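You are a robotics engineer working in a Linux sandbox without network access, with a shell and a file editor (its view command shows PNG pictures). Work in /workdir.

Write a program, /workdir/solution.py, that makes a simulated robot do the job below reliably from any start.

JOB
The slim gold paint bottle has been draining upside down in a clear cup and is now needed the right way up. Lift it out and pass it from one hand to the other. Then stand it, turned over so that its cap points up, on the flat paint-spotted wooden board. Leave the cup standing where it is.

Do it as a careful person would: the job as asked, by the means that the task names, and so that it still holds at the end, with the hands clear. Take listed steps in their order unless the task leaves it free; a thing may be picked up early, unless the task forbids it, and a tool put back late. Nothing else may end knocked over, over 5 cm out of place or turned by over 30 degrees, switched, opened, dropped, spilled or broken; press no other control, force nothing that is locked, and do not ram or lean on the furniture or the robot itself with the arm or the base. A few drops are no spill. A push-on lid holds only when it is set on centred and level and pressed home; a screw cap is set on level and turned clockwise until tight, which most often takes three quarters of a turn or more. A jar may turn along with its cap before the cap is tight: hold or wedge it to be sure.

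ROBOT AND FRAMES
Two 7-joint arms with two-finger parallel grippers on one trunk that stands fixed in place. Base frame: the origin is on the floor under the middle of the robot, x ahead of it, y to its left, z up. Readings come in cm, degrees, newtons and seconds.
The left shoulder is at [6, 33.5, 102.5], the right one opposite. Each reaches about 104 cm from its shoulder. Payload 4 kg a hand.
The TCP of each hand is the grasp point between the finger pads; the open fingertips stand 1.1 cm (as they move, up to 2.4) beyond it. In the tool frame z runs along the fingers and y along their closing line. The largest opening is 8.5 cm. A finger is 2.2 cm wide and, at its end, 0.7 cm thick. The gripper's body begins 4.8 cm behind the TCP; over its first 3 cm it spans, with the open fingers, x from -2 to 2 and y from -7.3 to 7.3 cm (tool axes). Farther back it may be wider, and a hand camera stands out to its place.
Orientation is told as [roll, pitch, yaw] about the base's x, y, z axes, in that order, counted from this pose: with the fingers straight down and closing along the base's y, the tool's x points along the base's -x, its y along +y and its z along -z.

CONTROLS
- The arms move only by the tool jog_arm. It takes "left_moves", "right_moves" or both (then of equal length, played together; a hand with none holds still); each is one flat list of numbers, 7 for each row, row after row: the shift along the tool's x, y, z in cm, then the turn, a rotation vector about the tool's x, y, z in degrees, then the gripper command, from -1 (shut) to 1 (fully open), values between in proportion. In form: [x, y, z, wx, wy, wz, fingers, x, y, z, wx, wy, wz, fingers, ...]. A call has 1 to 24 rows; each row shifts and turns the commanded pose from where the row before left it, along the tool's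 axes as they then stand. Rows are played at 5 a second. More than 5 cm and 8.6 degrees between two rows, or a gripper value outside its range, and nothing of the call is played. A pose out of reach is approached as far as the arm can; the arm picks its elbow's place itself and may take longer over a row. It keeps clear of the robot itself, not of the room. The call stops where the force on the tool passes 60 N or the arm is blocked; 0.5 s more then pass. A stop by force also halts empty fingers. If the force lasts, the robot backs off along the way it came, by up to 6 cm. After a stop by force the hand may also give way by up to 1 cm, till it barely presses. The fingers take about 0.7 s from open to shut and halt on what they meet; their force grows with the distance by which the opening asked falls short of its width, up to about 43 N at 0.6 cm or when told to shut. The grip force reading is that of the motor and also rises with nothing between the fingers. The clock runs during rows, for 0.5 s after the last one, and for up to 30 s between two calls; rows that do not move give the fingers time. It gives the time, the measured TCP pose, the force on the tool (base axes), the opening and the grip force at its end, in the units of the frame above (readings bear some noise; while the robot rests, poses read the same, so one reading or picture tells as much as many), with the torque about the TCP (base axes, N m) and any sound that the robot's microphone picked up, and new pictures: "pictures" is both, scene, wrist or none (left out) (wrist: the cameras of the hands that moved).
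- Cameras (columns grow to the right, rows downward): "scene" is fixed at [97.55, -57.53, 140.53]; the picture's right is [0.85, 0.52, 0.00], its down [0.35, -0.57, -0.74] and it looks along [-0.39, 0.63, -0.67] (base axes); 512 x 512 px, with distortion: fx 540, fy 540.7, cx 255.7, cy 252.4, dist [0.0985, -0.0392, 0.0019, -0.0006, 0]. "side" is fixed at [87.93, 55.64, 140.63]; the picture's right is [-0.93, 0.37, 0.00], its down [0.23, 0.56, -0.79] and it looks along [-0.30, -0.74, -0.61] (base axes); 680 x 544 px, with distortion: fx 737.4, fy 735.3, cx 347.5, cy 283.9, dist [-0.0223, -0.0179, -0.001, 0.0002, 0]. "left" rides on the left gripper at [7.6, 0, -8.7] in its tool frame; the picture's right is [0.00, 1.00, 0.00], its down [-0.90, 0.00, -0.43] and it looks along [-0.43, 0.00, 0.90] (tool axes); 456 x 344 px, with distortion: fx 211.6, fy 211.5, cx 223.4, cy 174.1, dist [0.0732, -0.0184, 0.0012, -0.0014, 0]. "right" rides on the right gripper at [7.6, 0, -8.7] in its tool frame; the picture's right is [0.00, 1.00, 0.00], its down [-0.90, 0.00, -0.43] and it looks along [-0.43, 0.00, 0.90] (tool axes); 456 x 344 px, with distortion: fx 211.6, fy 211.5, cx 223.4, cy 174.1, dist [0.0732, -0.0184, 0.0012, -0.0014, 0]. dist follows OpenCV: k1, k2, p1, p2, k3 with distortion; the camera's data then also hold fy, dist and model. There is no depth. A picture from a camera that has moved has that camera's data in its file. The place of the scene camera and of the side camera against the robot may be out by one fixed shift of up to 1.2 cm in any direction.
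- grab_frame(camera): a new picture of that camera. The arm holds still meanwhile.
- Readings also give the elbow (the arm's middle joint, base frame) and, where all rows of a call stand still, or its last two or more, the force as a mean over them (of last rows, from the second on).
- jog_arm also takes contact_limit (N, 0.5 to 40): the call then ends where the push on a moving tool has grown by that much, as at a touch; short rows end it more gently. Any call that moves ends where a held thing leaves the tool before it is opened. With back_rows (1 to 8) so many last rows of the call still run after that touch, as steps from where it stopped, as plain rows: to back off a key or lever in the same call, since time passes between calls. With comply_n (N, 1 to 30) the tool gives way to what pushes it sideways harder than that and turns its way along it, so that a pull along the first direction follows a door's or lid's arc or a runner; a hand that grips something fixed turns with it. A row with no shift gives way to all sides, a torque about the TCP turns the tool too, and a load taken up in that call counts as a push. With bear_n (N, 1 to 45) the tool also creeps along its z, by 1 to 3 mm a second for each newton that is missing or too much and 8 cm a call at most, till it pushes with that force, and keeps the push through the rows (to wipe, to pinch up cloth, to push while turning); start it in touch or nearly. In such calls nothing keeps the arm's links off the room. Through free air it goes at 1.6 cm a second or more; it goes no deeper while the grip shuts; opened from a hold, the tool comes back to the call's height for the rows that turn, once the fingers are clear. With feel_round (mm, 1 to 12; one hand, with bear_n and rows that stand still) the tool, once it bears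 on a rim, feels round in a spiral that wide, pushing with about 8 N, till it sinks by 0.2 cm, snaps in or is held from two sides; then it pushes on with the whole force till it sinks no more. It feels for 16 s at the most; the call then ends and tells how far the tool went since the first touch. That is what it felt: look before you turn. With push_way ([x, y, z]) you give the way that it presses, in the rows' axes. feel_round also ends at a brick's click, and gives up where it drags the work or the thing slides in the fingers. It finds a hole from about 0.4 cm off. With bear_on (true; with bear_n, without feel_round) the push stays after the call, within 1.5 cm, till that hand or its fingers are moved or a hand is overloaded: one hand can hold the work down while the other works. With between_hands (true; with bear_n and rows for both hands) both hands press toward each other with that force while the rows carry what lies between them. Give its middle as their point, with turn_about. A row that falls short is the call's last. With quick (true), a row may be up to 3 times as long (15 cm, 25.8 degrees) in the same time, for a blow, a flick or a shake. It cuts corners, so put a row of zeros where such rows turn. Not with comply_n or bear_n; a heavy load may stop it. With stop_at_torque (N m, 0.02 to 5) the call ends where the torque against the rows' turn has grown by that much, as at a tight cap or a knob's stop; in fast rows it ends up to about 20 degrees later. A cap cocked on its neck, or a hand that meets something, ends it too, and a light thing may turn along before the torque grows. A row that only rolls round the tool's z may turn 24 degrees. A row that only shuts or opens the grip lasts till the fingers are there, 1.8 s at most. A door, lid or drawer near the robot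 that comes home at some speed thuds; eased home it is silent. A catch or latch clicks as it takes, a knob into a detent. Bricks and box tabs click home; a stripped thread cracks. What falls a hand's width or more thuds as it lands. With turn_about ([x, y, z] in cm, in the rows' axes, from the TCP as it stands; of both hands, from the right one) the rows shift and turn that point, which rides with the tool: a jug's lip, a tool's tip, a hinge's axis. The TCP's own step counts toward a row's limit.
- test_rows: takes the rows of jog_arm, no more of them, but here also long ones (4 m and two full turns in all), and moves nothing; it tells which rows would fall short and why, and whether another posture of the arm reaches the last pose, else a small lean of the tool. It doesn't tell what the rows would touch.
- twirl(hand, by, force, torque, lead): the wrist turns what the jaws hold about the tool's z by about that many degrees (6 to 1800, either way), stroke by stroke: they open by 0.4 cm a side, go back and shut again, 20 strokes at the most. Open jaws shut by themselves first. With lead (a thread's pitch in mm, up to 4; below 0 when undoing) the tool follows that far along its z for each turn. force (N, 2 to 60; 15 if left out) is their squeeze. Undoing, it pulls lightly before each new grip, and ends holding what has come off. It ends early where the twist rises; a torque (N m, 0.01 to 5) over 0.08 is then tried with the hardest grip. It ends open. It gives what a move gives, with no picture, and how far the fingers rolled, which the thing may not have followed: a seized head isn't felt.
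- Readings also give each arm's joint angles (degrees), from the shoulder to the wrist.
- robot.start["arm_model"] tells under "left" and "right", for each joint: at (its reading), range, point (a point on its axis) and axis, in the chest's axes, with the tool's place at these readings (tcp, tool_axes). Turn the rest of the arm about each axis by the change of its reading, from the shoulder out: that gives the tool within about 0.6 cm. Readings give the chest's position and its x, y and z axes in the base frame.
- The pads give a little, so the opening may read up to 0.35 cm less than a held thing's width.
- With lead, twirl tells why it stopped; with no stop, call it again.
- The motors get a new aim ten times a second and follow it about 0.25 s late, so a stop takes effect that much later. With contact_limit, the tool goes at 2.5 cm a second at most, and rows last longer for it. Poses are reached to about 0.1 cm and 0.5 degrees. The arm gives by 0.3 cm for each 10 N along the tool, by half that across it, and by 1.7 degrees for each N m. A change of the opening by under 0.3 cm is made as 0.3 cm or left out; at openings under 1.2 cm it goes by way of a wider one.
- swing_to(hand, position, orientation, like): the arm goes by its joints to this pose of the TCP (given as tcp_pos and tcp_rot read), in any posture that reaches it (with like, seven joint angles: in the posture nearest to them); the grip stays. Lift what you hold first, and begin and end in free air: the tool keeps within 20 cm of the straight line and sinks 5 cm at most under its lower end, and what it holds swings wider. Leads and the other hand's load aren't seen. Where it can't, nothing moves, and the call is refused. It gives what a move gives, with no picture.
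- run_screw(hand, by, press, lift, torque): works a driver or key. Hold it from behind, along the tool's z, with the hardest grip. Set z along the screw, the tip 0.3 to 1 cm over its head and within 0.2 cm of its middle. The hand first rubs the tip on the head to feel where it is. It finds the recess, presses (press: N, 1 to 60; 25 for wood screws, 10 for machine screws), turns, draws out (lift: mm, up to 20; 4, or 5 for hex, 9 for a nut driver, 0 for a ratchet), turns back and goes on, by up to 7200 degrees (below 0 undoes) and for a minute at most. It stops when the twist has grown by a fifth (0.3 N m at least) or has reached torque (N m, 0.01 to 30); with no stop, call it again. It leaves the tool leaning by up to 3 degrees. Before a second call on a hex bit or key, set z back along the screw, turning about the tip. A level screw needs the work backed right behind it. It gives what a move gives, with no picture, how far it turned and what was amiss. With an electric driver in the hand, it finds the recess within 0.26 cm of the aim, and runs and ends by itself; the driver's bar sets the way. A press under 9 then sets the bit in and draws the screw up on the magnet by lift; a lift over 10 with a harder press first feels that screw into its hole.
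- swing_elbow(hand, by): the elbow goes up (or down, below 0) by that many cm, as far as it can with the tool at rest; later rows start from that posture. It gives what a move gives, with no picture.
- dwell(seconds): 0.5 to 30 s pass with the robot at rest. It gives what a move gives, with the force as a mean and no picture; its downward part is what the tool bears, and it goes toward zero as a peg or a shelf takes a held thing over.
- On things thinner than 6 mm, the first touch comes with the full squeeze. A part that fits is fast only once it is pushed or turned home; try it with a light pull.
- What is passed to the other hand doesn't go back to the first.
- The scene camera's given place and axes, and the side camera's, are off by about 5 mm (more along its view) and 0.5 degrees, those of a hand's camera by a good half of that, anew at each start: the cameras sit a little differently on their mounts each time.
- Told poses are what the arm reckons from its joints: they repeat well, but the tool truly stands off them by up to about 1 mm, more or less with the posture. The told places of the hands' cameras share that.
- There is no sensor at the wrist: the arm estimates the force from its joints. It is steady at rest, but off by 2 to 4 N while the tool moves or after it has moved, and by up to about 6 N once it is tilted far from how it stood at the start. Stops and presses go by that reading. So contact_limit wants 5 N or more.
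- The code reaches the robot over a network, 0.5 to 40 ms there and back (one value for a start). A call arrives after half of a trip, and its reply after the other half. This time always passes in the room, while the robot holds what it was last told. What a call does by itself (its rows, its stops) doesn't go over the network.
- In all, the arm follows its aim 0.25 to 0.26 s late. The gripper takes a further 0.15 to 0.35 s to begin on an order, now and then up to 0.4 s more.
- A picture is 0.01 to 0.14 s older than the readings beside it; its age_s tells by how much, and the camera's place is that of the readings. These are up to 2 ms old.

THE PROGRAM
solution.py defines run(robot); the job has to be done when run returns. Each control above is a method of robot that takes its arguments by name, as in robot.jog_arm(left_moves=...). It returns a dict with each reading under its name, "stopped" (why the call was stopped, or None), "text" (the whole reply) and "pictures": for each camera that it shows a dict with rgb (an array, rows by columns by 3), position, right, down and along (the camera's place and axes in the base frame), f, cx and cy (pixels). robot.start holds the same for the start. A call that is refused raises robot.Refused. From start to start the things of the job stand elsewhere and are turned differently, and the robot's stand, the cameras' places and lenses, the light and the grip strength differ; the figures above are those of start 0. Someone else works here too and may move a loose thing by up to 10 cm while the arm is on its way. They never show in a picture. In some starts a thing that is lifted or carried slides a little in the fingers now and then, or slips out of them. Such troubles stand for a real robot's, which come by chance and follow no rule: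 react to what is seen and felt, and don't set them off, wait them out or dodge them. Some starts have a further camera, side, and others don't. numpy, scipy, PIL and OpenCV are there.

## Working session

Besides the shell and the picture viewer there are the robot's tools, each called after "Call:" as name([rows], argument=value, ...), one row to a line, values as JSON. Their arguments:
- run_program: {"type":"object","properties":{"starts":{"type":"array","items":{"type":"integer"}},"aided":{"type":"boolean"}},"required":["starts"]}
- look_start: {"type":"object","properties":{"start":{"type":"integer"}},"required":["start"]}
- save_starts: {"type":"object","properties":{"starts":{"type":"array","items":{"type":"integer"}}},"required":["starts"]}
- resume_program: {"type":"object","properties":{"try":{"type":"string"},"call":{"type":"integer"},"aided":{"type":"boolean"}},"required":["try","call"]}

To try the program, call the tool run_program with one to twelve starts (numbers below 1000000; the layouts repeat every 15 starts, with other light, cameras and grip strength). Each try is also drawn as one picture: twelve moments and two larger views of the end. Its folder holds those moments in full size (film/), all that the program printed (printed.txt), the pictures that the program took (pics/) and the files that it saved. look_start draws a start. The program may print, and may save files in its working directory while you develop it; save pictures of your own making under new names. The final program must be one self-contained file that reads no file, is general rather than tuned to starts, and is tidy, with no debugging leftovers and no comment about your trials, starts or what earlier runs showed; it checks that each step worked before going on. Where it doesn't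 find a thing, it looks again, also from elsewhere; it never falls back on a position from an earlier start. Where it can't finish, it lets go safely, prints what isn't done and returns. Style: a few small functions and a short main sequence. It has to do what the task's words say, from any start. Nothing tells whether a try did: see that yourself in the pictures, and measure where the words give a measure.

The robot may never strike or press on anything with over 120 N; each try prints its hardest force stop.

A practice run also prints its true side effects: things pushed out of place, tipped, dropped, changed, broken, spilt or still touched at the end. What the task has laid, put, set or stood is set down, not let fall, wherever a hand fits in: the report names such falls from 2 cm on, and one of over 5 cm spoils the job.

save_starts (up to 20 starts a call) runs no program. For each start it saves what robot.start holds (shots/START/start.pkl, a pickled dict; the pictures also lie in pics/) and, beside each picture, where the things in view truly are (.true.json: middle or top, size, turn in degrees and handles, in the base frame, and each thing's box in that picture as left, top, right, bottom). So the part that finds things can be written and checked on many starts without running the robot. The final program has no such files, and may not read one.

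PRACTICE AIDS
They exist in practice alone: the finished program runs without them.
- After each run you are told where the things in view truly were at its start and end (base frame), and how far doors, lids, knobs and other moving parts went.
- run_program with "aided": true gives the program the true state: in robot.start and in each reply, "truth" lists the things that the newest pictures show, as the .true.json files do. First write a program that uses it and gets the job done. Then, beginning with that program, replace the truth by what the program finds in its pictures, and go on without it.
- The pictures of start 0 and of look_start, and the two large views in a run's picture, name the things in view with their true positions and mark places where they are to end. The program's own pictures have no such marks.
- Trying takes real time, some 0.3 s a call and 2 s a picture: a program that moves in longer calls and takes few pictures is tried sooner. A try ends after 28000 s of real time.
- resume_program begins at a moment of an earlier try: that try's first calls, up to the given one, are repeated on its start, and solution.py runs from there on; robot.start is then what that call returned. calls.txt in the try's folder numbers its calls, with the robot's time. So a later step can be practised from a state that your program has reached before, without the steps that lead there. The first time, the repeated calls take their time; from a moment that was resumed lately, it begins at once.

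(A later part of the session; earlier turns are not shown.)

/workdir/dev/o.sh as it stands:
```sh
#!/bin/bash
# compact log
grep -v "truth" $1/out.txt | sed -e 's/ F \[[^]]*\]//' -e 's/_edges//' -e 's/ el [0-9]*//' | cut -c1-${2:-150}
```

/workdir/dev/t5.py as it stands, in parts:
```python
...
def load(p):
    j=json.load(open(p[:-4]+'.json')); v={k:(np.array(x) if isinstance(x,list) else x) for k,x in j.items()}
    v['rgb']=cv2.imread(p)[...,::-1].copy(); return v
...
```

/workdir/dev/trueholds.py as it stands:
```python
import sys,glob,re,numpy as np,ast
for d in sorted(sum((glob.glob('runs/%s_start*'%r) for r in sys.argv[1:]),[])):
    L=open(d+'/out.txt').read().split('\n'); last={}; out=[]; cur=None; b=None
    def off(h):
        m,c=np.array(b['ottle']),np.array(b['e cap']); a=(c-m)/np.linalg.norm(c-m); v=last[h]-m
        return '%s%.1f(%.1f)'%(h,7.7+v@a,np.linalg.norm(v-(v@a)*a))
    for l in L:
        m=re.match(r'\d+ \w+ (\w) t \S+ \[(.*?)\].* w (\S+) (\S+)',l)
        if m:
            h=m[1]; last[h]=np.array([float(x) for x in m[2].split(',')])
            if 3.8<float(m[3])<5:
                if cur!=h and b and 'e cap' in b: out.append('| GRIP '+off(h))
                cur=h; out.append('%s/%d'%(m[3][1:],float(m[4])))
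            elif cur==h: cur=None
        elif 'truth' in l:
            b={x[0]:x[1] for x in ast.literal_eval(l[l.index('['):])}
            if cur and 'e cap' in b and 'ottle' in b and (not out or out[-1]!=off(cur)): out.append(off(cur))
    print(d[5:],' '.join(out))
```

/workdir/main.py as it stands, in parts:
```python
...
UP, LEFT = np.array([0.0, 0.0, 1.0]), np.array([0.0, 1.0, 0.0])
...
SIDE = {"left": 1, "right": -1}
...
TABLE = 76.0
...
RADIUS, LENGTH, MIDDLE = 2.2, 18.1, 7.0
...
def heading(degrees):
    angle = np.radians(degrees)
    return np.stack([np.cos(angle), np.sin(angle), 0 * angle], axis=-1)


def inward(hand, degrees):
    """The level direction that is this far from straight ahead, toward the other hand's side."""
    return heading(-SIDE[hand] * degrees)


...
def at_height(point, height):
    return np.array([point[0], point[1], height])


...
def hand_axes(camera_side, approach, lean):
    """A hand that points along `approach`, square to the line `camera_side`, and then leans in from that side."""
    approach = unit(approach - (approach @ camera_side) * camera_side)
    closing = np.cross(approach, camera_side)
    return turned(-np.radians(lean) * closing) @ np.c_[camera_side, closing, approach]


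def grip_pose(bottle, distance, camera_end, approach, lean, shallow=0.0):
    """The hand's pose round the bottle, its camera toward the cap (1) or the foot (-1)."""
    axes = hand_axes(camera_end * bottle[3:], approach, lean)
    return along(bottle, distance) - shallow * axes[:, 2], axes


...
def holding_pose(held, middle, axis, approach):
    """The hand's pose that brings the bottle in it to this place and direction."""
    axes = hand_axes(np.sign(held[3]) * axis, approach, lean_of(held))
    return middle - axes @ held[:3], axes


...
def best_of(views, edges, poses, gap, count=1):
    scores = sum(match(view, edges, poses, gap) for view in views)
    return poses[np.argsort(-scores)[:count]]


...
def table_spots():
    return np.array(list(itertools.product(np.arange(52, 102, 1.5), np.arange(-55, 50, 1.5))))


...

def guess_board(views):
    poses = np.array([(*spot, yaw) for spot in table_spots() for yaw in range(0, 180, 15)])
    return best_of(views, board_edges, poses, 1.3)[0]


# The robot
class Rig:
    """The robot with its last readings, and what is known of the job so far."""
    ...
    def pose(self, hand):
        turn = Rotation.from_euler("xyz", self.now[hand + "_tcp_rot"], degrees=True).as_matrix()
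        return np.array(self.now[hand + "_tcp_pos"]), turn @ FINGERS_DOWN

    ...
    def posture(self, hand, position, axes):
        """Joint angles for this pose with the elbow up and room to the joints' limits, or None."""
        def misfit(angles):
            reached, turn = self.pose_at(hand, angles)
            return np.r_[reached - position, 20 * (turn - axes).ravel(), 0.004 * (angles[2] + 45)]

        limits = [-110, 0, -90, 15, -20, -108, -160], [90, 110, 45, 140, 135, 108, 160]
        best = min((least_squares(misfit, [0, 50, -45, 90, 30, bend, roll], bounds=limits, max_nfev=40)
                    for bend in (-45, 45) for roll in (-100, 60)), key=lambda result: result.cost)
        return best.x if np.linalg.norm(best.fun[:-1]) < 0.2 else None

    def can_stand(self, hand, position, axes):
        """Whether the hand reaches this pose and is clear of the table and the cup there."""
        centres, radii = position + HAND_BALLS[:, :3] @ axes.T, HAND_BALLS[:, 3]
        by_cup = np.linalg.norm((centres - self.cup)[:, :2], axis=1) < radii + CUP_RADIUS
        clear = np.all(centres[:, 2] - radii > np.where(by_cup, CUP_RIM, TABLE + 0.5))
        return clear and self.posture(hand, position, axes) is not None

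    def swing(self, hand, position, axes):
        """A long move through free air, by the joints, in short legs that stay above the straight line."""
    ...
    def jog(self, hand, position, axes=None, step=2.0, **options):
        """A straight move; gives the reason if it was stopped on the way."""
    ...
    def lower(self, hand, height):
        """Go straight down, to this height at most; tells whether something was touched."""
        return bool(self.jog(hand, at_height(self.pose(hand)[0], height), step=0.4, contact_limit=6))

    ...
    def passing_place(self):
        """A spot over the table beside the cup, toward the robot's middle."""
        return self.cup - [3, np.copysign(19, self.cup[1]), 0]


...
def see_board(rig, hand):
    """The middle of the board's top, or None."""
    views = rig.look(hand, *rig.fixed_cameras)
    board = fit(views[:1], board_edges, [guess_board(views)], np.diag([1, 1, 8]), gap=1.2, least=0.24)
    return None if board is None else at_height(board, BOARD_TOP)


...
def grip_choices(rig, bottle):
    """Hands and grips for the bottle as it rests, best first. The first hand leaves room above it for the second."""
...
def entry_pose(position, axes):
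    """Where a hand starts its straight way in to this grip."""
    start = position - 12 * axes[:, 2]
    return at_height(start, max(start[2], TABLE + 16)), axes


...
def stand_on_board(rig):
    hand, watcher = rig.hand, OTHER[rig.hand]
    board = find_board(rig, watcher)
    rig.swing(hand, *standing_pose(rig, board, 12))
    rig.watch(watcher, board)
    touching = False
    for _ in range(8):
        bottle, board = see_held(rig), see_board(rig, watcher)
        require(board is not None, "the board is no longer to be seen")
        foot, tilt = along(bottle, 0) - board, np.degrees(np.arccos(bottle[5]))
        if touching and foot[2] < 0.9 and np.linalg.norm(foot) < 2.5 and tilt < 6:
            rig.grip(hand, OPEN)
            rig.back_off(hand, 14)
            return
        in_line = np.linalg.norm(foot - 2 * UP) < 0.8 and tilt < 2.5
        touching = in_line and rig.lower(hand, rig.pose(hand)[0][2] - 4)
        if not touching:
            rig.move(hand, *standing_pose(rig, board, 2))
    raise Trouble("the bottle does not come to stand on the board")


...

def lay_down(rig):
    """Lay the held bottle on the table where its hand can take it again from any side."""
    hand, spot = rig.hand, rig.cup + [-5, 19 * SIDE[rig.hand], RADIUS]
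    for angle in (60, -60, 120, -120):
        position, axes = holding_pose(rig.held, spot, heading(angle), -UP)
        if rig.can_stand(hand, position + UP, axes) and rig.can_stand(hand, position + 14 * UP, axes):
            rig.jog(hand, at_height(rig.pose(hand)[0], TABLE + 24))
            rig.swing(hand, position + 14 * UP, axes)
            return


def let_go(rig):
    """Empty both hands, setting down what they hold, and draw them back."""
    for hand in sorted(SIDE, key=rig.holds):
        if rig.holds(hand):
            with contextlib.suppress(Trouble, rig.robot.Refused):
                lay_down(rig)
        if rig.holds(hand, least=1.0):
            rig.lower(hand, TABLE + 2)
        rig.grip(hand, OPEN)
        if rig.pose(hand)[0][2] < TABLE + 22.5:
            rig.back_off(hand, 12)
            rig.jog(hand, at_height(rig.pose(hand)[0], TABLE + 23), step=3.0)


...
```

```bash
cd /workdir && dev/o.sh runs/020_start35 130 | sed -n 22,48p; echo; dev/o.sh runs/020_start36 130 | sed -n 36,92p
```

```text
36 jog_a l t 68.2 [82.46, -9.53, 92.01] w 7.72 0.0 [-6, 90, -61, 67, 63, -32, -118]  
37 jog_a l t 69.8 [74.72, -0.47, 90.95] w 7.72 0.1 [-20, 89, -58, 90, 59, -41, -107]  
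38 jog_a l t 70.9 [74.75, -0.37, 99.0] w 7.72 0.0 [-21, 79, -61, 94, 51, -38, -107]  
39 jog_a r t 72.4 [65.86, -29.45, 99.02] w 7.72 0.1 [-53, 52, -43, 104, 103, -41, -36]  
40 swing l t 76.7 [67.45, 28.65, 99.0] w 7.72 0.0 [-50, 52, -43, 102, 103, -40, -37]  
41 swing r t 79.6 [67.4, -11.36, 99.04] w 7.72 0.0 [-31, 51, -45, 110, 61, -32, -6]  
   fit bottle [87.21  0.5  78.33  0.15  1.08  0.04] [0.28 0.36]
46 swing r t 87.6 [83.16, -15.82, 98.57] w 7.72 0.0 [-20, 54, -49, 74, 35, 17, -53]  
47 swing r t 91.0 [82.33, -9.31, 92.03] w 7.72 0.0 [-5, 64, -42, 44, 13, 52, -106]  
   fit bottle [87.29  0.42 78.2   0.13  0.93 -0.  ] [0.27 0.48]
52 jog_a r t 99.2 [84.73, -5.77, 83.08] w 7.72 0.0 [2, 73, -37, 35, 14, 50, -106]  
   fit bottle [87.29  0.48 78.25  0.19  1.32  0.02] [0.27 0.46]
57 jog_a r t 105.4 [86.47, -3.47, 79.06] w 7.72 0.4 [6, 81, -37, 24, 13, 52, -104]  
58 jog_a r t 107.3 [86.52, -3.49, 79.23] w 4.2 30.7 [6, 80, -37, 25, 13, 51, -104]  
59 jog_a r t 109.4 [86.47, -3.46, 92.56] w 4.2 31.2 [10, 75, -39, 9, 16, 70, -106]  
   fit bottle [87.42  0.05 91.24  0.14  0.99  0.01] [0.36]
61 swing l t 112.9 [65.82, 10.54, 99.03] w 7.72 0.0 [-30, 49, -45, 113, 56, -34, -1]  
62 swing_to REFUSED it found no way there; nothing moved
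63 jog_a l t 114.1 [65.79, 10.51, 99.04] w 7.72 0.0 [-30, 49, -45, 113, 56, -34, -1]  
64 jog_a r t 115.2 [86.31, -3.6, 95.28] w 4.2 31.0 [12, 76, -39, 1, 16, 76, -106]  
65 swing r t 117.9 [78.67, -12.58, 93.66] w 4.2 31.2 [-7, 60, -41, 45, 14, 61, -134]  
66 jog_a r t 123.2 [78.67, -12.7, 84.14] w 4.2 31.0 [-8, 66, -40, 52, 16, 50, -133]  
67 jog_a r t 126.5 [78.7, -12.67, 79.98] w 4.2 31.1 [-8, 69, -39, 54, 15, 45, -131] STOP stopped in row 14 (right hand): the force
68 jog_a r t 128.3 [78.58, -12.67, 79.88] w 7.65 0.0 [-8, 69, -39, 54, 15, 45, -132]  
69 jog_a r t 129.8 [75.57, -17.91, 90.29] w 7.65 0.0 [-15, 58, -42, 60, 12, 52, -130]  
70 jog_a r t 130.9 [75.59, -17.85, 99.01] w 7.65 0.0 [-14, 53, -43, 51, 11, 64, -132]  
71 swing l t 133.3 [70.84, 20.1, 98.94] w 7.72 0.0 [-39, 53, -44, 101, 88, -34, -29]  

52 jog_a r t 103.7 [75.05, -7.33, 98.06] w 7.64 0.0 [6, 42, -19, 71, 2, 34, 18]  
53 jog_a r t 105.2 [69.28, -11.42, 107.69] w 7.64 0.1 [-1, 29, -22, 76, -1, 42, 20]  
54 jog_a r t 106.3 [69.31, -11.4, 99.06] w 7.64 0.0 [-1, 33, -22, 86, -1, 29, 22]  
55 swing r t 109.1 [77.91, -29.55, 102.02] w 7.64 0.1 [-34, 41, -45, 92, 39, 5, 7]  
56 swing r t 113.0 [65.46, -29.03, 98.99] w 7.64 0.2 [-53, 51, -43, 106, 101, -41, -34]  
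57 swing l t 114.3 [65.52, 10.91, 98.99] w 7.68 0.0 [-31, 50, -46, 114, 58, -33, -2]  
   fit bottle [79.59 -5.33 78.99  0.96  0.53 -0.  ] [0.45 0.32]
62 swing r t 122.2 [89.44, -28.61, 98.45] w 7.64 0.1 [-24, 58, -50, 69, 69, 20, -14]  
63 swing r t 125.6 [78.78, -5.82, 92.01] w 7.64 0.0 [8, 64, -46, 36, 41, 69, -4]  
   fit bottle [79.5  -5.42 78.92  0.96  0.54  0.03] [0.43 0.44]
68 jog_a r t 132.3 [80.53, -4.75, 84.57] w 7.64 0.1 [9, 70, -43, 37, 42, 61, -5]  
   fit bottle [79.48 -5.46 78.79  1.01  0.54 -0.01] [0.37 0.42]
73 jog_a r t 137.6 [82.31, -4.0, 79.67] w 7.64 0.0 [12, 77, -42, 26, 42, 63, -2]  
74 jog_a r t 139.8 [82.3, -3.92, 79.67] w 4.45 35.1 [13, 78, -42, 24, 41, 64, -1]  
75 jog_a r t 141.9 [82.1, -3.96, 92.64] w 4.45 34.3 [20, 75, -41, 2, 38, 84, 8]  
   fit bottle [79.27 -5.48 92.12  0.88  0.47 -0.  ] [0.52]
77 swing l t 145.3 [65.14, 30.37, 98.98] w 7.68 0.1 [-54, 52, -43, 105, 104, -42, -36]  
   fit board [ 74.97  -7.1  111.13] [0.37]
81 jog_a l t 147.1 [65.14, 30.33, 98.99] w 7.68 0.2 [-54, 52, -43, 105, 104, -42, -36]  
82 jog_a r t 152.7 [82.08, -4.08, 83.24] w 4.45 35.0 [14, 74, -32, 25, 31, 66, 1]  
83 jog_a r t 155.6 [82.04, -4.03, 79.67] w 4.45 34.3 [14, 75, -31, 27, 31, 61, 0] STOP stopped in row 12 (right hand): the force o
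84 jog_a r t 157.1 [82.04, -4.04, 79.67] w 7.72 0.0 [14, 75, -31, 27, 31, 61, 0]  
85 jog_a r t 158.6 [78.5, -5.98, 90.96] w 7.72 0.1 [10, 62, -32, 38, 28, 65, -2]  
86 jog_a r t 159.8 [78.5, -5.96, 99.06] w 7.72 0.1 [14, 61, -32, 24, 27, 79, 2]  
87 swing r t 163.1 [88.55, -31.35, 102.05] w 7.72 0.0 [-20, 52, -44, 63, 50, 29, -1]  
88 swing r t 167.2 [62.63, -25.49, 99.0] w 7.72 0.0 [-52, 49, -45, 113, 92, -39, -25]  
89 swing l t 170.1 [62.57, 14.49, 99.05] w 7.68 0.0 [-38, 48, -45, 119, 63, -36, -4]  
   fit bottle [79.17 -5.37 79.11  1.08  0.61 -0.04] [0.44 0.33]
94 swing r t 177.7 [87.29, -26.15, 98.5] w 7.72 0.0 [-22, 55, -49, 70, 60, 22, -7]  
95 swing r t 180.9 [78.61, -5.67, 91.98] w 7.72 0.1 [10, 65, -44, 32, 39, 72, -2]  
   fit bottle [79.22 -5.49 78.98  1.02  0.58  0.03] [0.43 0.44]
100 jog_a r t 187.3 [80.34, -4.84, 84.7] w 7.72 0.0 [9, 69, -42, 38, 40, 60, -4]  
   fit bottle [79.19 -5.51 78.92  0.95  0.52 -0.02] [0.4  0.42]
105 jog_a r t 192.7 [81.96, -3.92, 79.74] w 7.72 0.1 [13, 77, -40, 26, 39, 64, 0]  
106 jog_a r t 194.4 [81.97, -3.95, 79.77] w 4.45 34.2 [12, 77, -40, 26, 39, 64, 0]  
107 jog_a r t 196.5 [81.79, -3.91, 92.67] w 4.45 34.1 [20, 75, -40, 1, 36, 85, 8]  
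   fit bottle [79.02 -5.45 92.08  0.87  0.48 -0.02] [0.53]
109 swing l t 199.6 [65.08, 30.37, 99.03] w 7.68 0.1 [-54, 51, -43, 105, 104, -42, -36]  
   fit board [ 74.99  -7.2  111.4 ] [0.37]
113 jog_a l t 201.4 [65.11, 30.35, 99.0] w 7.68 0.0 [-54, 51, -43, 105, 104, -42, -36]  
114 jog_a r t 207.0 [81.96, -3.94, 83.35] w 4.45 34.2 [14, 74, -32, 23, 30, 67, 3]  
115 jog_a r t 209.9 [81.99, -3.89, 79.75] w 4.45 34.5 [14, 76, -32, 26, 30, 63, 2] STOP stopped in row 12 (right hand): the force 
116 jog_a r t 211.6 [81.96, -3.87, 79.75] w 7.72 0.1 [14, 76, -32, 26, 30, 63, 2]  
117 jog_a r t 213.1 [78.39, -5.84, 91.02] w 7.72 0.2 [11, 62, -32, 37, 28, 66, 0]  
118 jog_a r t 214.2 [78.51, -5.85, 98.99] w 7.72 0.0 [14, 62, -31, 22, 26, 80, 4]  
119 swing r t 217.5 [88.84, -31.69, 102.03] w 7.72 0.0 [-20, 52, -43, 62, 50, 30, 0]  
120 swing r t 221.7 [62.35, -25.41, 98.96] w 7.72 0.1 [-52, 49, -44, 114, 91, -39, -24]  
121 swing l t 224.6 [62.35, 14.54, 99.01] w 7.68 0.0 [-37, 47, -44, 119, 62, -37, -3]  
   fit bottle [79.06 -5.22 79.15  0.9   0.53 -0.03] [0.44 0.32]
126 swing r t 232.4 [87.37, -26.15, 98.49] w 7.72 0.0 [-23, 56, -50, 69, 60, 23, -5]  
127 swing r t 235.6 [78.57, -5.47, 92.06] w 7.72 0.1 [10, 65, -44, 31, 40, 73, -1]  
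   fit bottle [79.   -5.35 79.16  0.96  0.55 -0.02] [0.43 0.44]
132 jog_a r t 242.0 [80.3, -4.65, 84.68] w 7.72 0.0 [10, 71, -42, 32, 40, 66, -2]  
   fit bottle [79.15 -5.41 78.89  0.85  0.5  -0.  ] [0.4  0.42]
137 jog_a r t 247.2 [81.94, -3.73, 79.83] w 7.72 0.1 [12, 77, -41, 26, 40, 64, 1]  
138 jog_a r t 248.9 [81.89, -3.77, 79.87] w 4.45 34.9 [12, 76, -41, 28, 40, 62, 0]  
139 jog_a r t 250.8 [81.94, -3.82, 92.15] w 0.59 1.9 [19, 75, -40, 2, 37, 84, 10] STOP stopped in row 7 (right hand): the held thi
```

```bash
cd /workdir && dev/o.sh runs/020_start33 130 | sed -n 24,135p | grep -v "fit board"; python dev/trueholds.py 020 | grep "start33\|start36"
```

```text
36 jog_a r t 71.3 [72.72, -14.64, 97.89] w 7.7 0.0 [-32, 56, -44, 96, 90, -30, -42]  
37 jog_a r t 73.0 [72.68, -14.57, 97.89] w 4.39 34.0 [-32, 56, -44, 96, 90, -30, -41]  
### DROP right
41 jog_a r t 80.1 [73.19, -15.22, 97.85] w 7.78 2.1 [-33, 56, -44, 96, 90, -30, -89]  
42 jog_a r t 81.8 [65.77, -23.78, 101.2] w 7.7 0.0 [-47, 48, -43, 105, 100, -39, -96]  
43 jog_a r t 82.5 [65.78, -23.74, 99.0] w 7.7 0.1 [-46, 50, -43, 106, 98, -39, -92]  
44 jog_a l t 84.2 [72.16, -13.94, 100.05] w 4.21 28.7 [0, 72, -49, 90, 33, -49, -154]  
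45 swing l t 89.2 [72.87, -12.9, 100.4] w 4.21 28.9 [-2, 58, -54, 76, 31, 6, -72]  
46 swing l t 94.2 [73.15, 1.28, 97.65] w 4.21 27.9 [1, 54, -51, 58, 39, 54, 8]  
47 swing l t 98.9 [68.43, 21.04, 91.98] w 4.21 28.7 [1, 54, -43, 57, 49, 81, 80]  
48 jog_a l t 104.2 [68.47, 21.18, 82.23] w 4.21 28.0 [1, 60, -39, 64, 52, 71, 75]  
49 jog_a l t 106.0 [68.52, 21.2, 80.72] w 4.21 28.4 [2, 61, -38, 65, 53, 69, 74] STOP stopped in row 7 (left hand): the force on t
50 jog_a l t 107.7 [68.52, 21.21, 80.79] w 7.67 0.0 [1, 61, -38, 66, 53, 68, 74]  
51 jog_a l t 109.0 [66.9, 18.44, 92.37] w 7.67 0.1 [4, 53, -40, 59, 47, 81, 78]  
52 jog_a l t 110.2 [66.93, 18.4, 98.95] w 7.67 0.0 [5, 50, -42, 51, 46, 90, 83]  
53 swing r t 113.9 [55.74, -34.24, 98.97] w 7.7 0.1 [-68, 48, -43, 116, 109, -48, -32]  
54 swing l t 117.3 [67.0, 6.77, 102.0] w 7.67 0.0 [-12, 39, -50, 81, 26, 38, 60]  
55 swing l t 122.2 [55.75, 5.72, 98.97] w 7.67 0.1 [-24, 44, -45, 131, 34, -46, 17]  
   fit bottle [ 54.35 -27.7   83.21   0.22   0.51  -1.21] [0.2  0.34]
60 swing l t 128.6 [61.39, 20.01, 98.99] w 7.67 0.1 [-46, 48, -45, 119, 77, -38, -13]  
61 swing r t 131.0 [61.39, -19.96, 99.01] w 7.7 0.1 [-46, 48, -45, 119, 76, -38, -12]  
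   fit bottle [70.65 22.98 78.33  0.6   1.03 -0.02] [0.41 0.42]
66 swing l t 139.0 [75.88, 22.7, 98.51] w 7.67 0.0 [-25, 46, -55, 81, 51, 36, 45]  
67 swing l t 142.1 [67.37, 17.3, 92.03] w 7.67 0.1 [4, 55, -43, 56, 48, 83, 78]  
   fit bottle [70.32 22.46 78.48  0.54  0.93 -0.06] [0.57 0.39]
72 jog_a l t 149.0 [67.9, 18.34, 84.46] w 7.67 0.1 [2, 59, -42, 61, 50, 74, 76]  
   fit bottle [70.33 22.56 78.3   0.61  1.06 -0.04] [0.58 0.36]
77 jog_a l t 154.9 [68.5, 19.32, 79.41] w 7.67 0.0 [2, 63, -39, 63, 52, 69, 75]  
78 jog_a l t 156.6 [68.46, 19.24, 79.42] w 4.43 33.9 [2, 63, -39, 63, 52, 69, 74]  
79 jog_a l t 158.5 [68.49, 19.34, 93.29] w 4.43 34.3 [3, 55, -43, 53, 47, 84, 82]  
   fit bottle [71.12 23.9  91.33  0.51  0.87 -0.06] [0.27]
81 swing r t 161.1 [55.5, -33.99, 99.01] w 7.7 0.2 [-67, 47, -42, 117, 107, -48, -31]  
82 swing l t 164.6 [73.63, 5.55, 98.16] w 4.43 34.3 [5, 51, -40, 52, 33, 63, 31]  
83 swing l t 168.3 [74.72, -7.02, 100.14] w 4.43 33.9 [2, 53, -47, 64, 28, 31, -30]  
84 swing l t 172.3 [73.66, -14.27, 102.0] w 4.43 33.9 [0, 59, -51, 79, 32, -6, -96]  
85 swing l t 176.1 [72.2, -13.97, 101.01] w 4.43 33.9 [0, 70, -49, 90, 33, -48, -155]  
86 jog_a l t 177.6 [72.02, -13.96, 92.06] w 4.43 34.4 [1, 81, -46, 87, 39, -54, -154]  
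   fit bottle [ 73.15 -15.34  95.9    0.1   -0.13   0.99] [0.5]
88 jog_a r t 184.9 [67.56, -23.28, 100.6] w 7.7 0.0 [-45, 49, -44, 103, 100, -37, -48]  
   fit bottle [ 73.21 -15.32  96.06   0.1   -0.13   0.99] [0.52]
90 jog_a r t 189.7 [73.49, -15.57, 98.04] w 7.7 0.1 [-34, 57, -46, 95, 93, -29, -43]  
91 jog_a r t 191.9 [73.37, -15.59, 98.01] w 4.36 34.0 [-34, 57, -46, 95, 92, -29, -42]  
92 jog_a l t 193.6 [72.11, -13.91, 92.01] w 7.7 0.0 [1, 81, -46, 87, 39, -54, -154]  
93 jog_a l t 195.3 [60.55, -0.19, 90.44] w 7.7 0.0 [-15, 79, -41, 117, 46, -71, -145]  
94 swing l t 199.4 [59.86, 11.85, 99.18] w 7.7 0.0 [-37, 63, -44, 121, 67, -55, -79]  
95 swing l t 203.3 [55.47, 25.08, 98.99] w 7.7 0.1 [-58, 45, -44, 126, 86, -43, -15]  
99 swing r t 208.0 [65.95, -18.65, 97.54] w 4.32 34.0 [-35, 46, -45, 122, 32, -38, 17]  
100 swing l t 210.1 [55.01, 4.83, 99.02] w 7.7 0.0 [-30, 47, -46, 121, 70, -38, -7]  
   fit bottle [ 66.3  -18.43  96.04   0.02   0.01   1.  ] [0.6]
105 jog_a r t 212.8 [65.46, -19.35, 87.09] w 4.32 33.9 [-31, 63, -36, 123, 35, -53, 27]  
   fit bottle [ 65.85 -19.09  85.61  -0.01  -0.     1.  ] [0.45]
110 jog_a r t 214.6 [66.7, -20.96, 87.14] w 4.32 34.4 [-34, 62, -37, 120, 39, -47, 23]  
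   fit bottle [ 67.08 -20.68  85.59   0.01   0.     1.  ] [0.47]
115 jog_a r t 216.7 [65.43, -19.35, 87.16] w 4.32 34.1 [-31, 62, -36, 123, 35, -52, 26]  
   fit bottle [ 65.78 -19.1   85.63   0.    -0.     1.  ] [0.45]
120 jog_a r t 218.7 [66.68, -20.92, 87.1] w 4.32 34.6 [-34, 62, -37, 120, 39, -48, 23]  
   fit bottle [ 67.04 -20.66  85.6    0.    -0.     1.  ] [0.47]
125 jog_a r t 220.7 [65.48, -19.36, 87.13] w 4.32 34.5 [-31, 62, -36, 123, 34, -52, 27]  
   fit bottle [ 65.83 -19.13  85.62  -0.01   0.01   1.  ] [0.45]
130 jog_a r t 222.4 [66.77, -20.77, 87.06] w 4.32 34.7 [-34, 62, -37, 120, 39, -48, 23]  
   fit bottle [ 67.13 -20.51  85.61   0.    -0.     1.  ] [0.47]
135 jog_a r t 224.3 [65.44, -19.49, 87.07] w 4.32 34.0 [-31, 62, -36, 123, 35, -52, 26]  
   fit bottle [ 65.8  -19.24  85.57  -0.    -0.     1.  ] [0.45]
140 jog_a r t 226.3 [66.74, -20.78, 87.17] w 4.32 34.9 [-34, 62, -37, 120, 38, -48, 24]  
141 jog_a l t 227.4 [55.0, 4.87, 99.01] w 7.7 0.1 [-30, 47, -46, 121, 70, -38, -7]  
142 jog_a r t 229.7 [66.65, -20.8, 100.0] w 4.32 34.2 [-40, 45, -48, 120, 38, -34, 11]  
143 swing r t 234.4 [80.59, -20.77, 99.35] w 4.32 34.5 [-16, 51, -43, 60, 20, 46, -28]  
144 swing r t 238.3 [70.92, -15.29, 92.72] w 4.32 33.8 [4, 70, -38, 15, 19, 103, -76]  
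145 jog_a r t 243.6 [70.94, -15.37, 83.02] w 4.32 34.3 [0, 72, -40, 30, 21, 88, -77]  
146 jog_a r t 246.8 [70.99, -15.38, 79.03] w 4.32 34.4 [0, 75, -38, 32, 21, 83, -77] STOP stopped in row 13 (right hand): the forc
147 jog_a r t 248.3 [70.99, -15.39, 79.03] w 7.7 0.0 [0, 75, -38, 32, 21, 83, -77]  
148 jog_a r t 249.8 [72.63, -18.43, 90.4] w 7.7 0.3 [5, 76, -36, 1, 20, 109, -70]  
149 jog_a r t 250.5 [72.56, -18.39, 90.79] w 7.7 0.1 [5, 76, -36, 1, 20, 109, -70]  
150 swing r t 254.1 [92.95, -56.02, 96.58] w 7.7 0.0 [-17, 67, -32, 27, 52, 51, -60]  
151 swing r t 258.1 [91.46, -60.89, 102.51] w 7.7 0.2 [-42, 61, -34, 60, 94, -13, -57]  
152 swing r t 261.8 [54.97, -42.88, 98.99] w 7.7 0.1 [-65, 54, -33, 90, 133, -75, -50]  
153 swing l t 262.7 [54.98, 4.41, 98.98] w 7.7 0.0 [-29, 47, -46, 121, 71, -38, -8]  
   fit bottle [ 70.62 -13.28  78.76   0.62  -1.11   0.1 ] [0.37 0.41]
158 swing r t 270.2 [91.05, -51.55, 101.53] w 7.7 0.0 [-37, 57, -42, 67, 78, 3, -62]  
159 swing r t 274.8 [71.81, -19.34, 92.0] w 7.7 0.1 [-8, 60, -44, 45, 25, 78, -79]  
   fit bottle [ 70.54 -13.43  78.88   0.49  -0.94   0.11] [0.34 0.51]
164 jog_a r t 280.7 [71.7, -17.84, 85.04] w 7.7 0.1 [-7, 62, -41, 53, 26, 68, -83]  
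   fit bottle [ 70.56 -13.49  78.71   0.56  -1.08   0.11] [0.33 0.5 ]
169 jog_a r t 286.0 [72.15, -16.77, 79.99] w 7.7 0.0 [-6, 66, -39, 53, 26, 63, -83]  
170 jog_a r t 287.7 [72.15, -16.8, 80.0] w 4.32 34.7 [-6, 66, -39, 53, 26, 63, -83]  
171 jog_a r t 289.6 [72.02, -16.76, 93.61] w 4.32 34.5 [-4, 58, -42, 43, 24, 79, -83]  
   fit bottle [ 69.66 -12.3   93.44   0.44  -0.83  -0.  ] [0.42]
173 swing l t 292.0 [55.48, 25.07, 99.05] w 7.7 0.0 [-58, 45, -44, 126, 86, -43, -15]  
177 swing r t 296.5 [77.34, -17.86, 100.09] w 4.32 34.2 [-22, 47, -49, 77, 25, 29, -31]  
178 swing r t 301.0 [65.89, -18.85, 100.61] w 4.32 34.5 [-36, 48, -44, 124, 36, -48, 15]  
179 swing l t 303.0 [55.05, 4.86, 99.03] w 7.7 0.0 [-30, 47, -46, 121, 70, -38, -7]  
   fit bottle [ 67.21 -17.91  97.13  -0.05  -0.03   1.  ] [0.59]
184 jog_a r t 306.1 [64.66, -19.84, 89.2] w 4.32 34.5 [-33, 62, -35, 125, 38, -57, 25]  
   fit bottle [ 65.83 -19.02  85.65  -0.    -0.     1.  ] [0.46]
189 jog_a r t 308.2 [66.09, -21.45, 89.19] w 4.32 34.9 [-35, 62, -36, 122, 42, -52, 21]  
   fit bottle [ 67.23 -20.64  85.63   0.     0.     1.  ] [0.48]
194 jog_a r t 311.1 [66.13, -21.36, 87.75] w 4.32 34.1 [-34, 64, -35, 121, 43, -54, 23] STOP stopped in row 7 (right hand): the fo
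   fit bottle [ 67.24 -20.57  84.27   0.     0.     1.  ] [0.45]
020_start33 | GRIP l3.4(0.3) .39/34 .39/34 l3.5(0.2) .39/34 .39/34 .39/34 .39/34 l3.6(0.2) l3.6(0.1) | GRIP r9.5(0.0) .39/34 | GRIP l11.5(1.2) .21/28 .21/28 .21/27 .21/28 .21/28 .21/28 | GRIP l2.8(1.2) .43/33 .43/34 l2.7(1.2) .43/34 .43/33 .43/33 .43/33 .43/34 l2.7(1.1) l2.8(1.2) | GRIP r9.0(0.1) .36/34 r9.0(0.1) .32/34 r9.0(0.1) .32/33 r9.0(0.1) .32/34 r9.0(0.1) .32/34 r9.1(0.1) r9.1(0.2) .32/34 r9.0(0.1) .32/34 r9.0(0.1) .32/34 r9.1(0.1) .32/34 r9.0(0.1) r9.1(0.1) .32/34 .32/34 .32/34 .32/33 .32/34 .32/34 | GRIP r11.0(1.1) .32/34 .32/34 r11.1(1.1) r11.0(1.1) .32/34 .32/34 r11.1(1.1) .32/34 r11.1(1.1) .32/34 r11.1(1.1) .32/34 r11.0(1.1)
020_start36 | GRIP l3.4(0.2) .41/34 .41/34 l3.5(0.2) .41/35 .41/34 .41/34 .41/34 l3.5(0.3) | GRIP r9.5(0.1) .41/34 r9.6(0.2) .21/28 .21/28 | GRIP r10.3(1.0) .45/35 .45/34 r10.2(0.9) r10.3(0.9) .45/35 .45/34 | GRIP r10.2(1.1) .45/34 .45/34 r10.2(1.1) r10.3(1.1) .45/34 .45/34 | GRIP r10.3(1.2) .45/34 | GRIP r10.0(0.7) .45/34 .45/34 r9.9(0.7) .45/34 .45/34 .45/34 .45/34 | GRIP r10.2(1.1) .37/34
```

```bash
cd /workdir && grep "fit board" runs/020_start33/out.txt; ls runs/020_start33/pics | grep "left.png" | tr '\n' ' '; grep "^139\|^140" runs/020_start36/out.txt | cut -c1-400
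```

```text
   fit board_edges [ 66.01 -18.67 168.86] [0.3]
   fit board_edges [ 65.84 -19.1  167.79] [0.38]
   fit board_edges [ 67.06 -20.62  76.71] [0.3]
   fit board_edges [ 65.8  -19.11 167.66] [0.37]
   fit board_edges [ 67.05 -20.66  76.6 ] [0.3]
   fit board_edges [ 65.8  -19.09 167.71] [0.37]
   fit board_edges [ 67.11 -20.62  76.67] [0.3]
   fit board_edges [ 65.8  -19.11 167.73] [0.37]
   fit board_edges [ 67.1  -20.63  76.38] [0.29]
   fit board_edges [ 66.02 -18.69 169.72] [0.31]
   fit board_edges [ 65.83 -19.13 167.83] [0.38]
   fit board_edges [ 67.21 -20.52  78.12] [0.28]
   fit board_edges [ 66.97 -20.61  75.5 ] [0.28]
   fit board_edges [ 65.83 -19.07 167.91] [0.37]
   fit board_edges [ 67.1  -20.52  76.89] [0.28]
000_left.png 003_left.png 012_left.png 018_left.png 024_left.png 072_left.png 079_left.png 086_left.png 091_left.png 119_left.png 124_left.png 125_left.png 129_left.png 130_left.png 134_left.png 135_left.png 139_left.png 140_left.png 144_left.png 145_left.png 149_left.png 150_left.png 154_left.png 155_left.png 159_left.png 160_left.png 179_left.png 185_left.png 190_left.png 197_left.png 199_left.png 205_left.png 206_left.png 210_left.png 211_left.png 215_left.png 216_left.png 220_left.png 221_left.png 226_left.png 230_left.png 139 jog_a r t 250.8 [81.94, -3.82, 92.15] F [1.2, 0.6, 0.6] w 0.59 1.9 [19, 75, -40, 2, 37, 84, 10] el 114 STOP stopped in row 7 (right hand): the held thing left the tool; the commanded pose is now the measured one ['heard: thud']
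140 jog_a l t 251.9 [62.37, 14.56, 99.02] F [-3.3, -1.7, -0.3] w 7.68 0.0 [-37, 47, -44, 119, 62, -37, -3] el 131  
```

```bash
cd /workdir && python - <<'E'
s=open('main.py').read()
def rep(a,b):
    global s
    assert s.count(a)==1,a
    s=s.replace(a,b)
rep("np.arange(52, 102, 1.5)","np.arange(57, 102, 1.5)")
rep('''def guess_board(views):
    poses = np.array([(*spot, yaw) for spot in table_spots() for yaw in range(0, 180, 15)])
    return best_of(views, board_edges, poses, 1.3)[0]
''','''def guess_board(views):
    """The best place on the table for the board, and the same turned crosswise, since it is nearly square."""
    poses = np.array([(*spot, yaw) for spot in table_spots() for yaw in range(0, 180, 15)])
    return best_of(views, board_edges, poses, 1.3) + [[0, 0, 0], [0, 0, 90]]
''')
rep("[guess_board(views)]","guess_board(views)")
rep("-20, -108, -160], [90, 110, 45, 140, 135, 108, 160]","-20, -108, -168], [90, 110, 45, 140, 135, 108, 168]")
rep("for roll in (-100, 60))","for roll in (-120, 0, 120))")
rep('''    for _ in range(8):
        bottle, board = see_held''','''    for slack in np.linspace(0.7, 2.0, 8):
        bottle, board = see_held''')
rep('''        in_line = np.linalg.norm(foot - 2 * UP) < 0.8 and tilt < 2.5
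        touching = in_line and rig.lower(hand, rig.pose(hand)[0][2] - 4)
''','''        in_line = np.linalg.norm(foot - 2 * UP) < slack and tilt < 2.5
        touching = in_line and rig.lower(hand, rig.pose(hand)[0][2] - foot[2] - 2)
''')
a=s.index('def lay_down'); b=s.index('def let_go')
s=s[:a]+'''def hold_crosswise(rig):
    """If the arm allows, bring the held bottle level over the table beside the cup, where it is easy to take again."""
    hand, spot = rig.hand, rig.cup + [-7, 19 * SIDE[rig.hand], RADIUS]
    for outward, angle in itertools.product((0.1, 0.35), (90, -90, 60, -60, 120, -120)):
        position, axes = holding_pose(rig.held, spot, heading(angle), np.array([outward, 0, -1]))
        if rig.can_stand(hand, position + UP, axes) and rig.can_stand(hand, position + 14 * UP, axes):
            rig.jog(hand, at_height(rig.pose(hand)[0], max(rig.pose(hand)[0][2], TABLE + 22)))
            rig.swing(hand, position + 14 * UP, axes)
            rig.last_seen = spot
            return


'''+s[b:]
rep("                lay_down(rig)","                hold_crosswise(rig)")
open('main.py','w').write(s)
E
cat > dev/t7.py <<'E'
import sys,pickle,time; sys.path.insert(0,'/workdir')
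from main import *
class R: start=pickle.load(open('shots/0/start.pkl','rb'))
rig=Rig(R)
def held(dist,end,lean,sh=0):
    b=np.array([0,0,0,0,0,1.]); p,a=grip_pose(b,dist,end,heading(0),lean,sh); return np.r_[(b[:3]-p)@a,b[3:]@a]
for cx,cy in ((75,5),(75,15),(80,10),(85,10),(85,15)):
    rig.cup=np.array([cx,cy,76.]); out=''
    for h in SIDE:
        for end in (-1,1):
            q=rig.posture(h,rig.passing_place()+25*UP,hand_axes(end*UP,inward(h,50),5)); out+=' %s%+d %s'%(h[0],end,None if q is None else q.round().astype(int).tolist())
    print(cx,cy,out)
    for h in SIDE:
        spot=rig.cup+[-7,19*SIDE[h],RADIUS]; row=''
        for hd in ((3.8,-1,14),(3.5,-1,-20,1),(3.5,-1,-35,1),(9.5,1,18),(10.5,1,-20,1),(10.5,1,-35,1),(12.5,1,30)):
            rig.held=held(*hd); r='-'
            for o,a in itertools.product((0.1,0.35),(90,-90,60,-60,120,-120)):
                p,ax=holding_pose(rig.held,spot,heading(a),np.array([o,0,-1]))
                if rig.can_stand(h,p+UP,ax) and rig.can_stand(h,p+14*UP,ax): r='%.1f/%d'%(o,a); break
            nxt=''
            if r!='-':
                rig.hand=h; rig.passed=hd[1]>0; b=np.r_[spot,heading(a)]
                for hh,g in grip_choices(rig,b):
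                    ps=grip_pose(b,*g)
                    if rig.can_stand(hh,*ps) and rig.can_stand(hh,*entry_pose(*ps)): nxt='>%s%d'%(hh[0],g[3]); break
            row+=' %-14s'%(r+nxt)
        print('    ',h[0],row)
E
time python dev/t7.py
```

```text
75 5  l-1 [2, 68, -45, 90, 32, -50, -159] l+1 [2, 61, -45, 91, 24, -37, 22] r-1 [-43, 82, -70, 101, 72, -27, -168] r+1 [-33, 58, -45, 102, 70, -40, -10]
     l  0.1/90>l15     0.1/90>l15     0.1/90>l15     0.1/90>l15     0.1/90>l15     0.1/90>l15     0.1/90>l15    
     r  0.1/90>r15     0.1/90>r15     0.1/90>r15     0.1/90>r15     0.1/90>r15     0.1/90>r15     0.1/-90>r15   
75 15  l-1 [-11, 66, -45, 98, 43, -52, -164] l+1 [-11, 59, -45, 99, 38, -39, 13] r-1 [-23, 67, -49, 101, 54, -49, -168] r+1 [-21, 58, -45, 102, 51, -39, 4]
     l  0.1/90>l15     0.1/90>l15     0.1/90>l15     0.1/90>l15     0.1/90>l15     0.1/90>l15     0.1/90>l15    
     r  0.1/90>r15     0.1/90>r15     0.1/-90>r15    0.1/-90>r15    0.1/90>r15     0.1/90>r15     0.1/-90>r15   
80 10  l-1 [-4, 70, -46, 84, 44, -44, -168] l+1 [-4, 63, -45, 85, 39, -31, 10] r-1 [-16, 61, -27, 92, 61, -59, 168] r+1 [-25, 61, -45, 92, 69, -35, -12]
     l  0.1/90>l15     0.1/90>l15     0.1/90>l15     0.1/90>l15     0.1/90>l15     0.1/90>l15     0.1/90>l15    
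     r  0.1/90>r15     0.1/-90>r15    0.1/-90>r15    0.1/-90>r15    0.1/90>r15     0.1/90>r15     0.1/-90>r15   
85 10  l-1 [-7, 79, -58, 72, 54, -31, -168] l+1 [-3, 67, -45, 73, 52, -25, -2] r-1 [-22, 71, -45, 80, 74, -43, 166] r+1 [-22, 65, -45, 80, 80, -32, -24]
     l  0.1/-90>l15    0.1/90>l15     0.1/90>l15     0.1/90>l15     0.1/90>l15     0.1/-90>l15    0.1/120>l15   
     r  0.1/90>r15     0.1/-120>r-20  0.1/-90>r15    0.1/-90>r15    0.1/60>r-20    0.1/90>r15     0.1/-90>r15   
85 15  l-1 [0, 66, -27, 76, 52, -50, 168] l+1 [-8, 66, -45, 76, 59, -27, -8] r-1 [-14, 68, -37, 79, 64, -47, 168] r+1 [-17, 65, -45, 80, 71, -30, -18]
     l  0.1/90>l15     0.1/90>l15     0.1/90>l15     0.1/90>l15     0.1/90>l15     0.1/90>l15     0.1/120>l15   
     r  0.1/60>r15     0.1/-120>l3    0.1/-90>l15    0.1/-120>r15   0.1/60>r-20    0.1/90>r3      0.1/-90>r15   
real	1m9.329s
user	1m9.275s
sys	0m0.087s
```

```bash
cd /workdir && cat > dev/plan.json <<'E'
{"35": [["toss","left",6,0,0,8]],
 "36": [["toss","right",2,0,-6,0]],
 "33": [],
 "45": [],
 "50": [["right_first"]],
 "41": [["toss","right",1,0,0,8]],
 "42": [["drop","left",2]],
 "43": [["drop","left",3]],
 "44": [["toss","right",1,0,6,0]],
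 "46": [["slide","left",2.0,-15]]}
E
cat main.py dev/hooks.py dev/faults.py > solution.py
```

```text
(no output)
```

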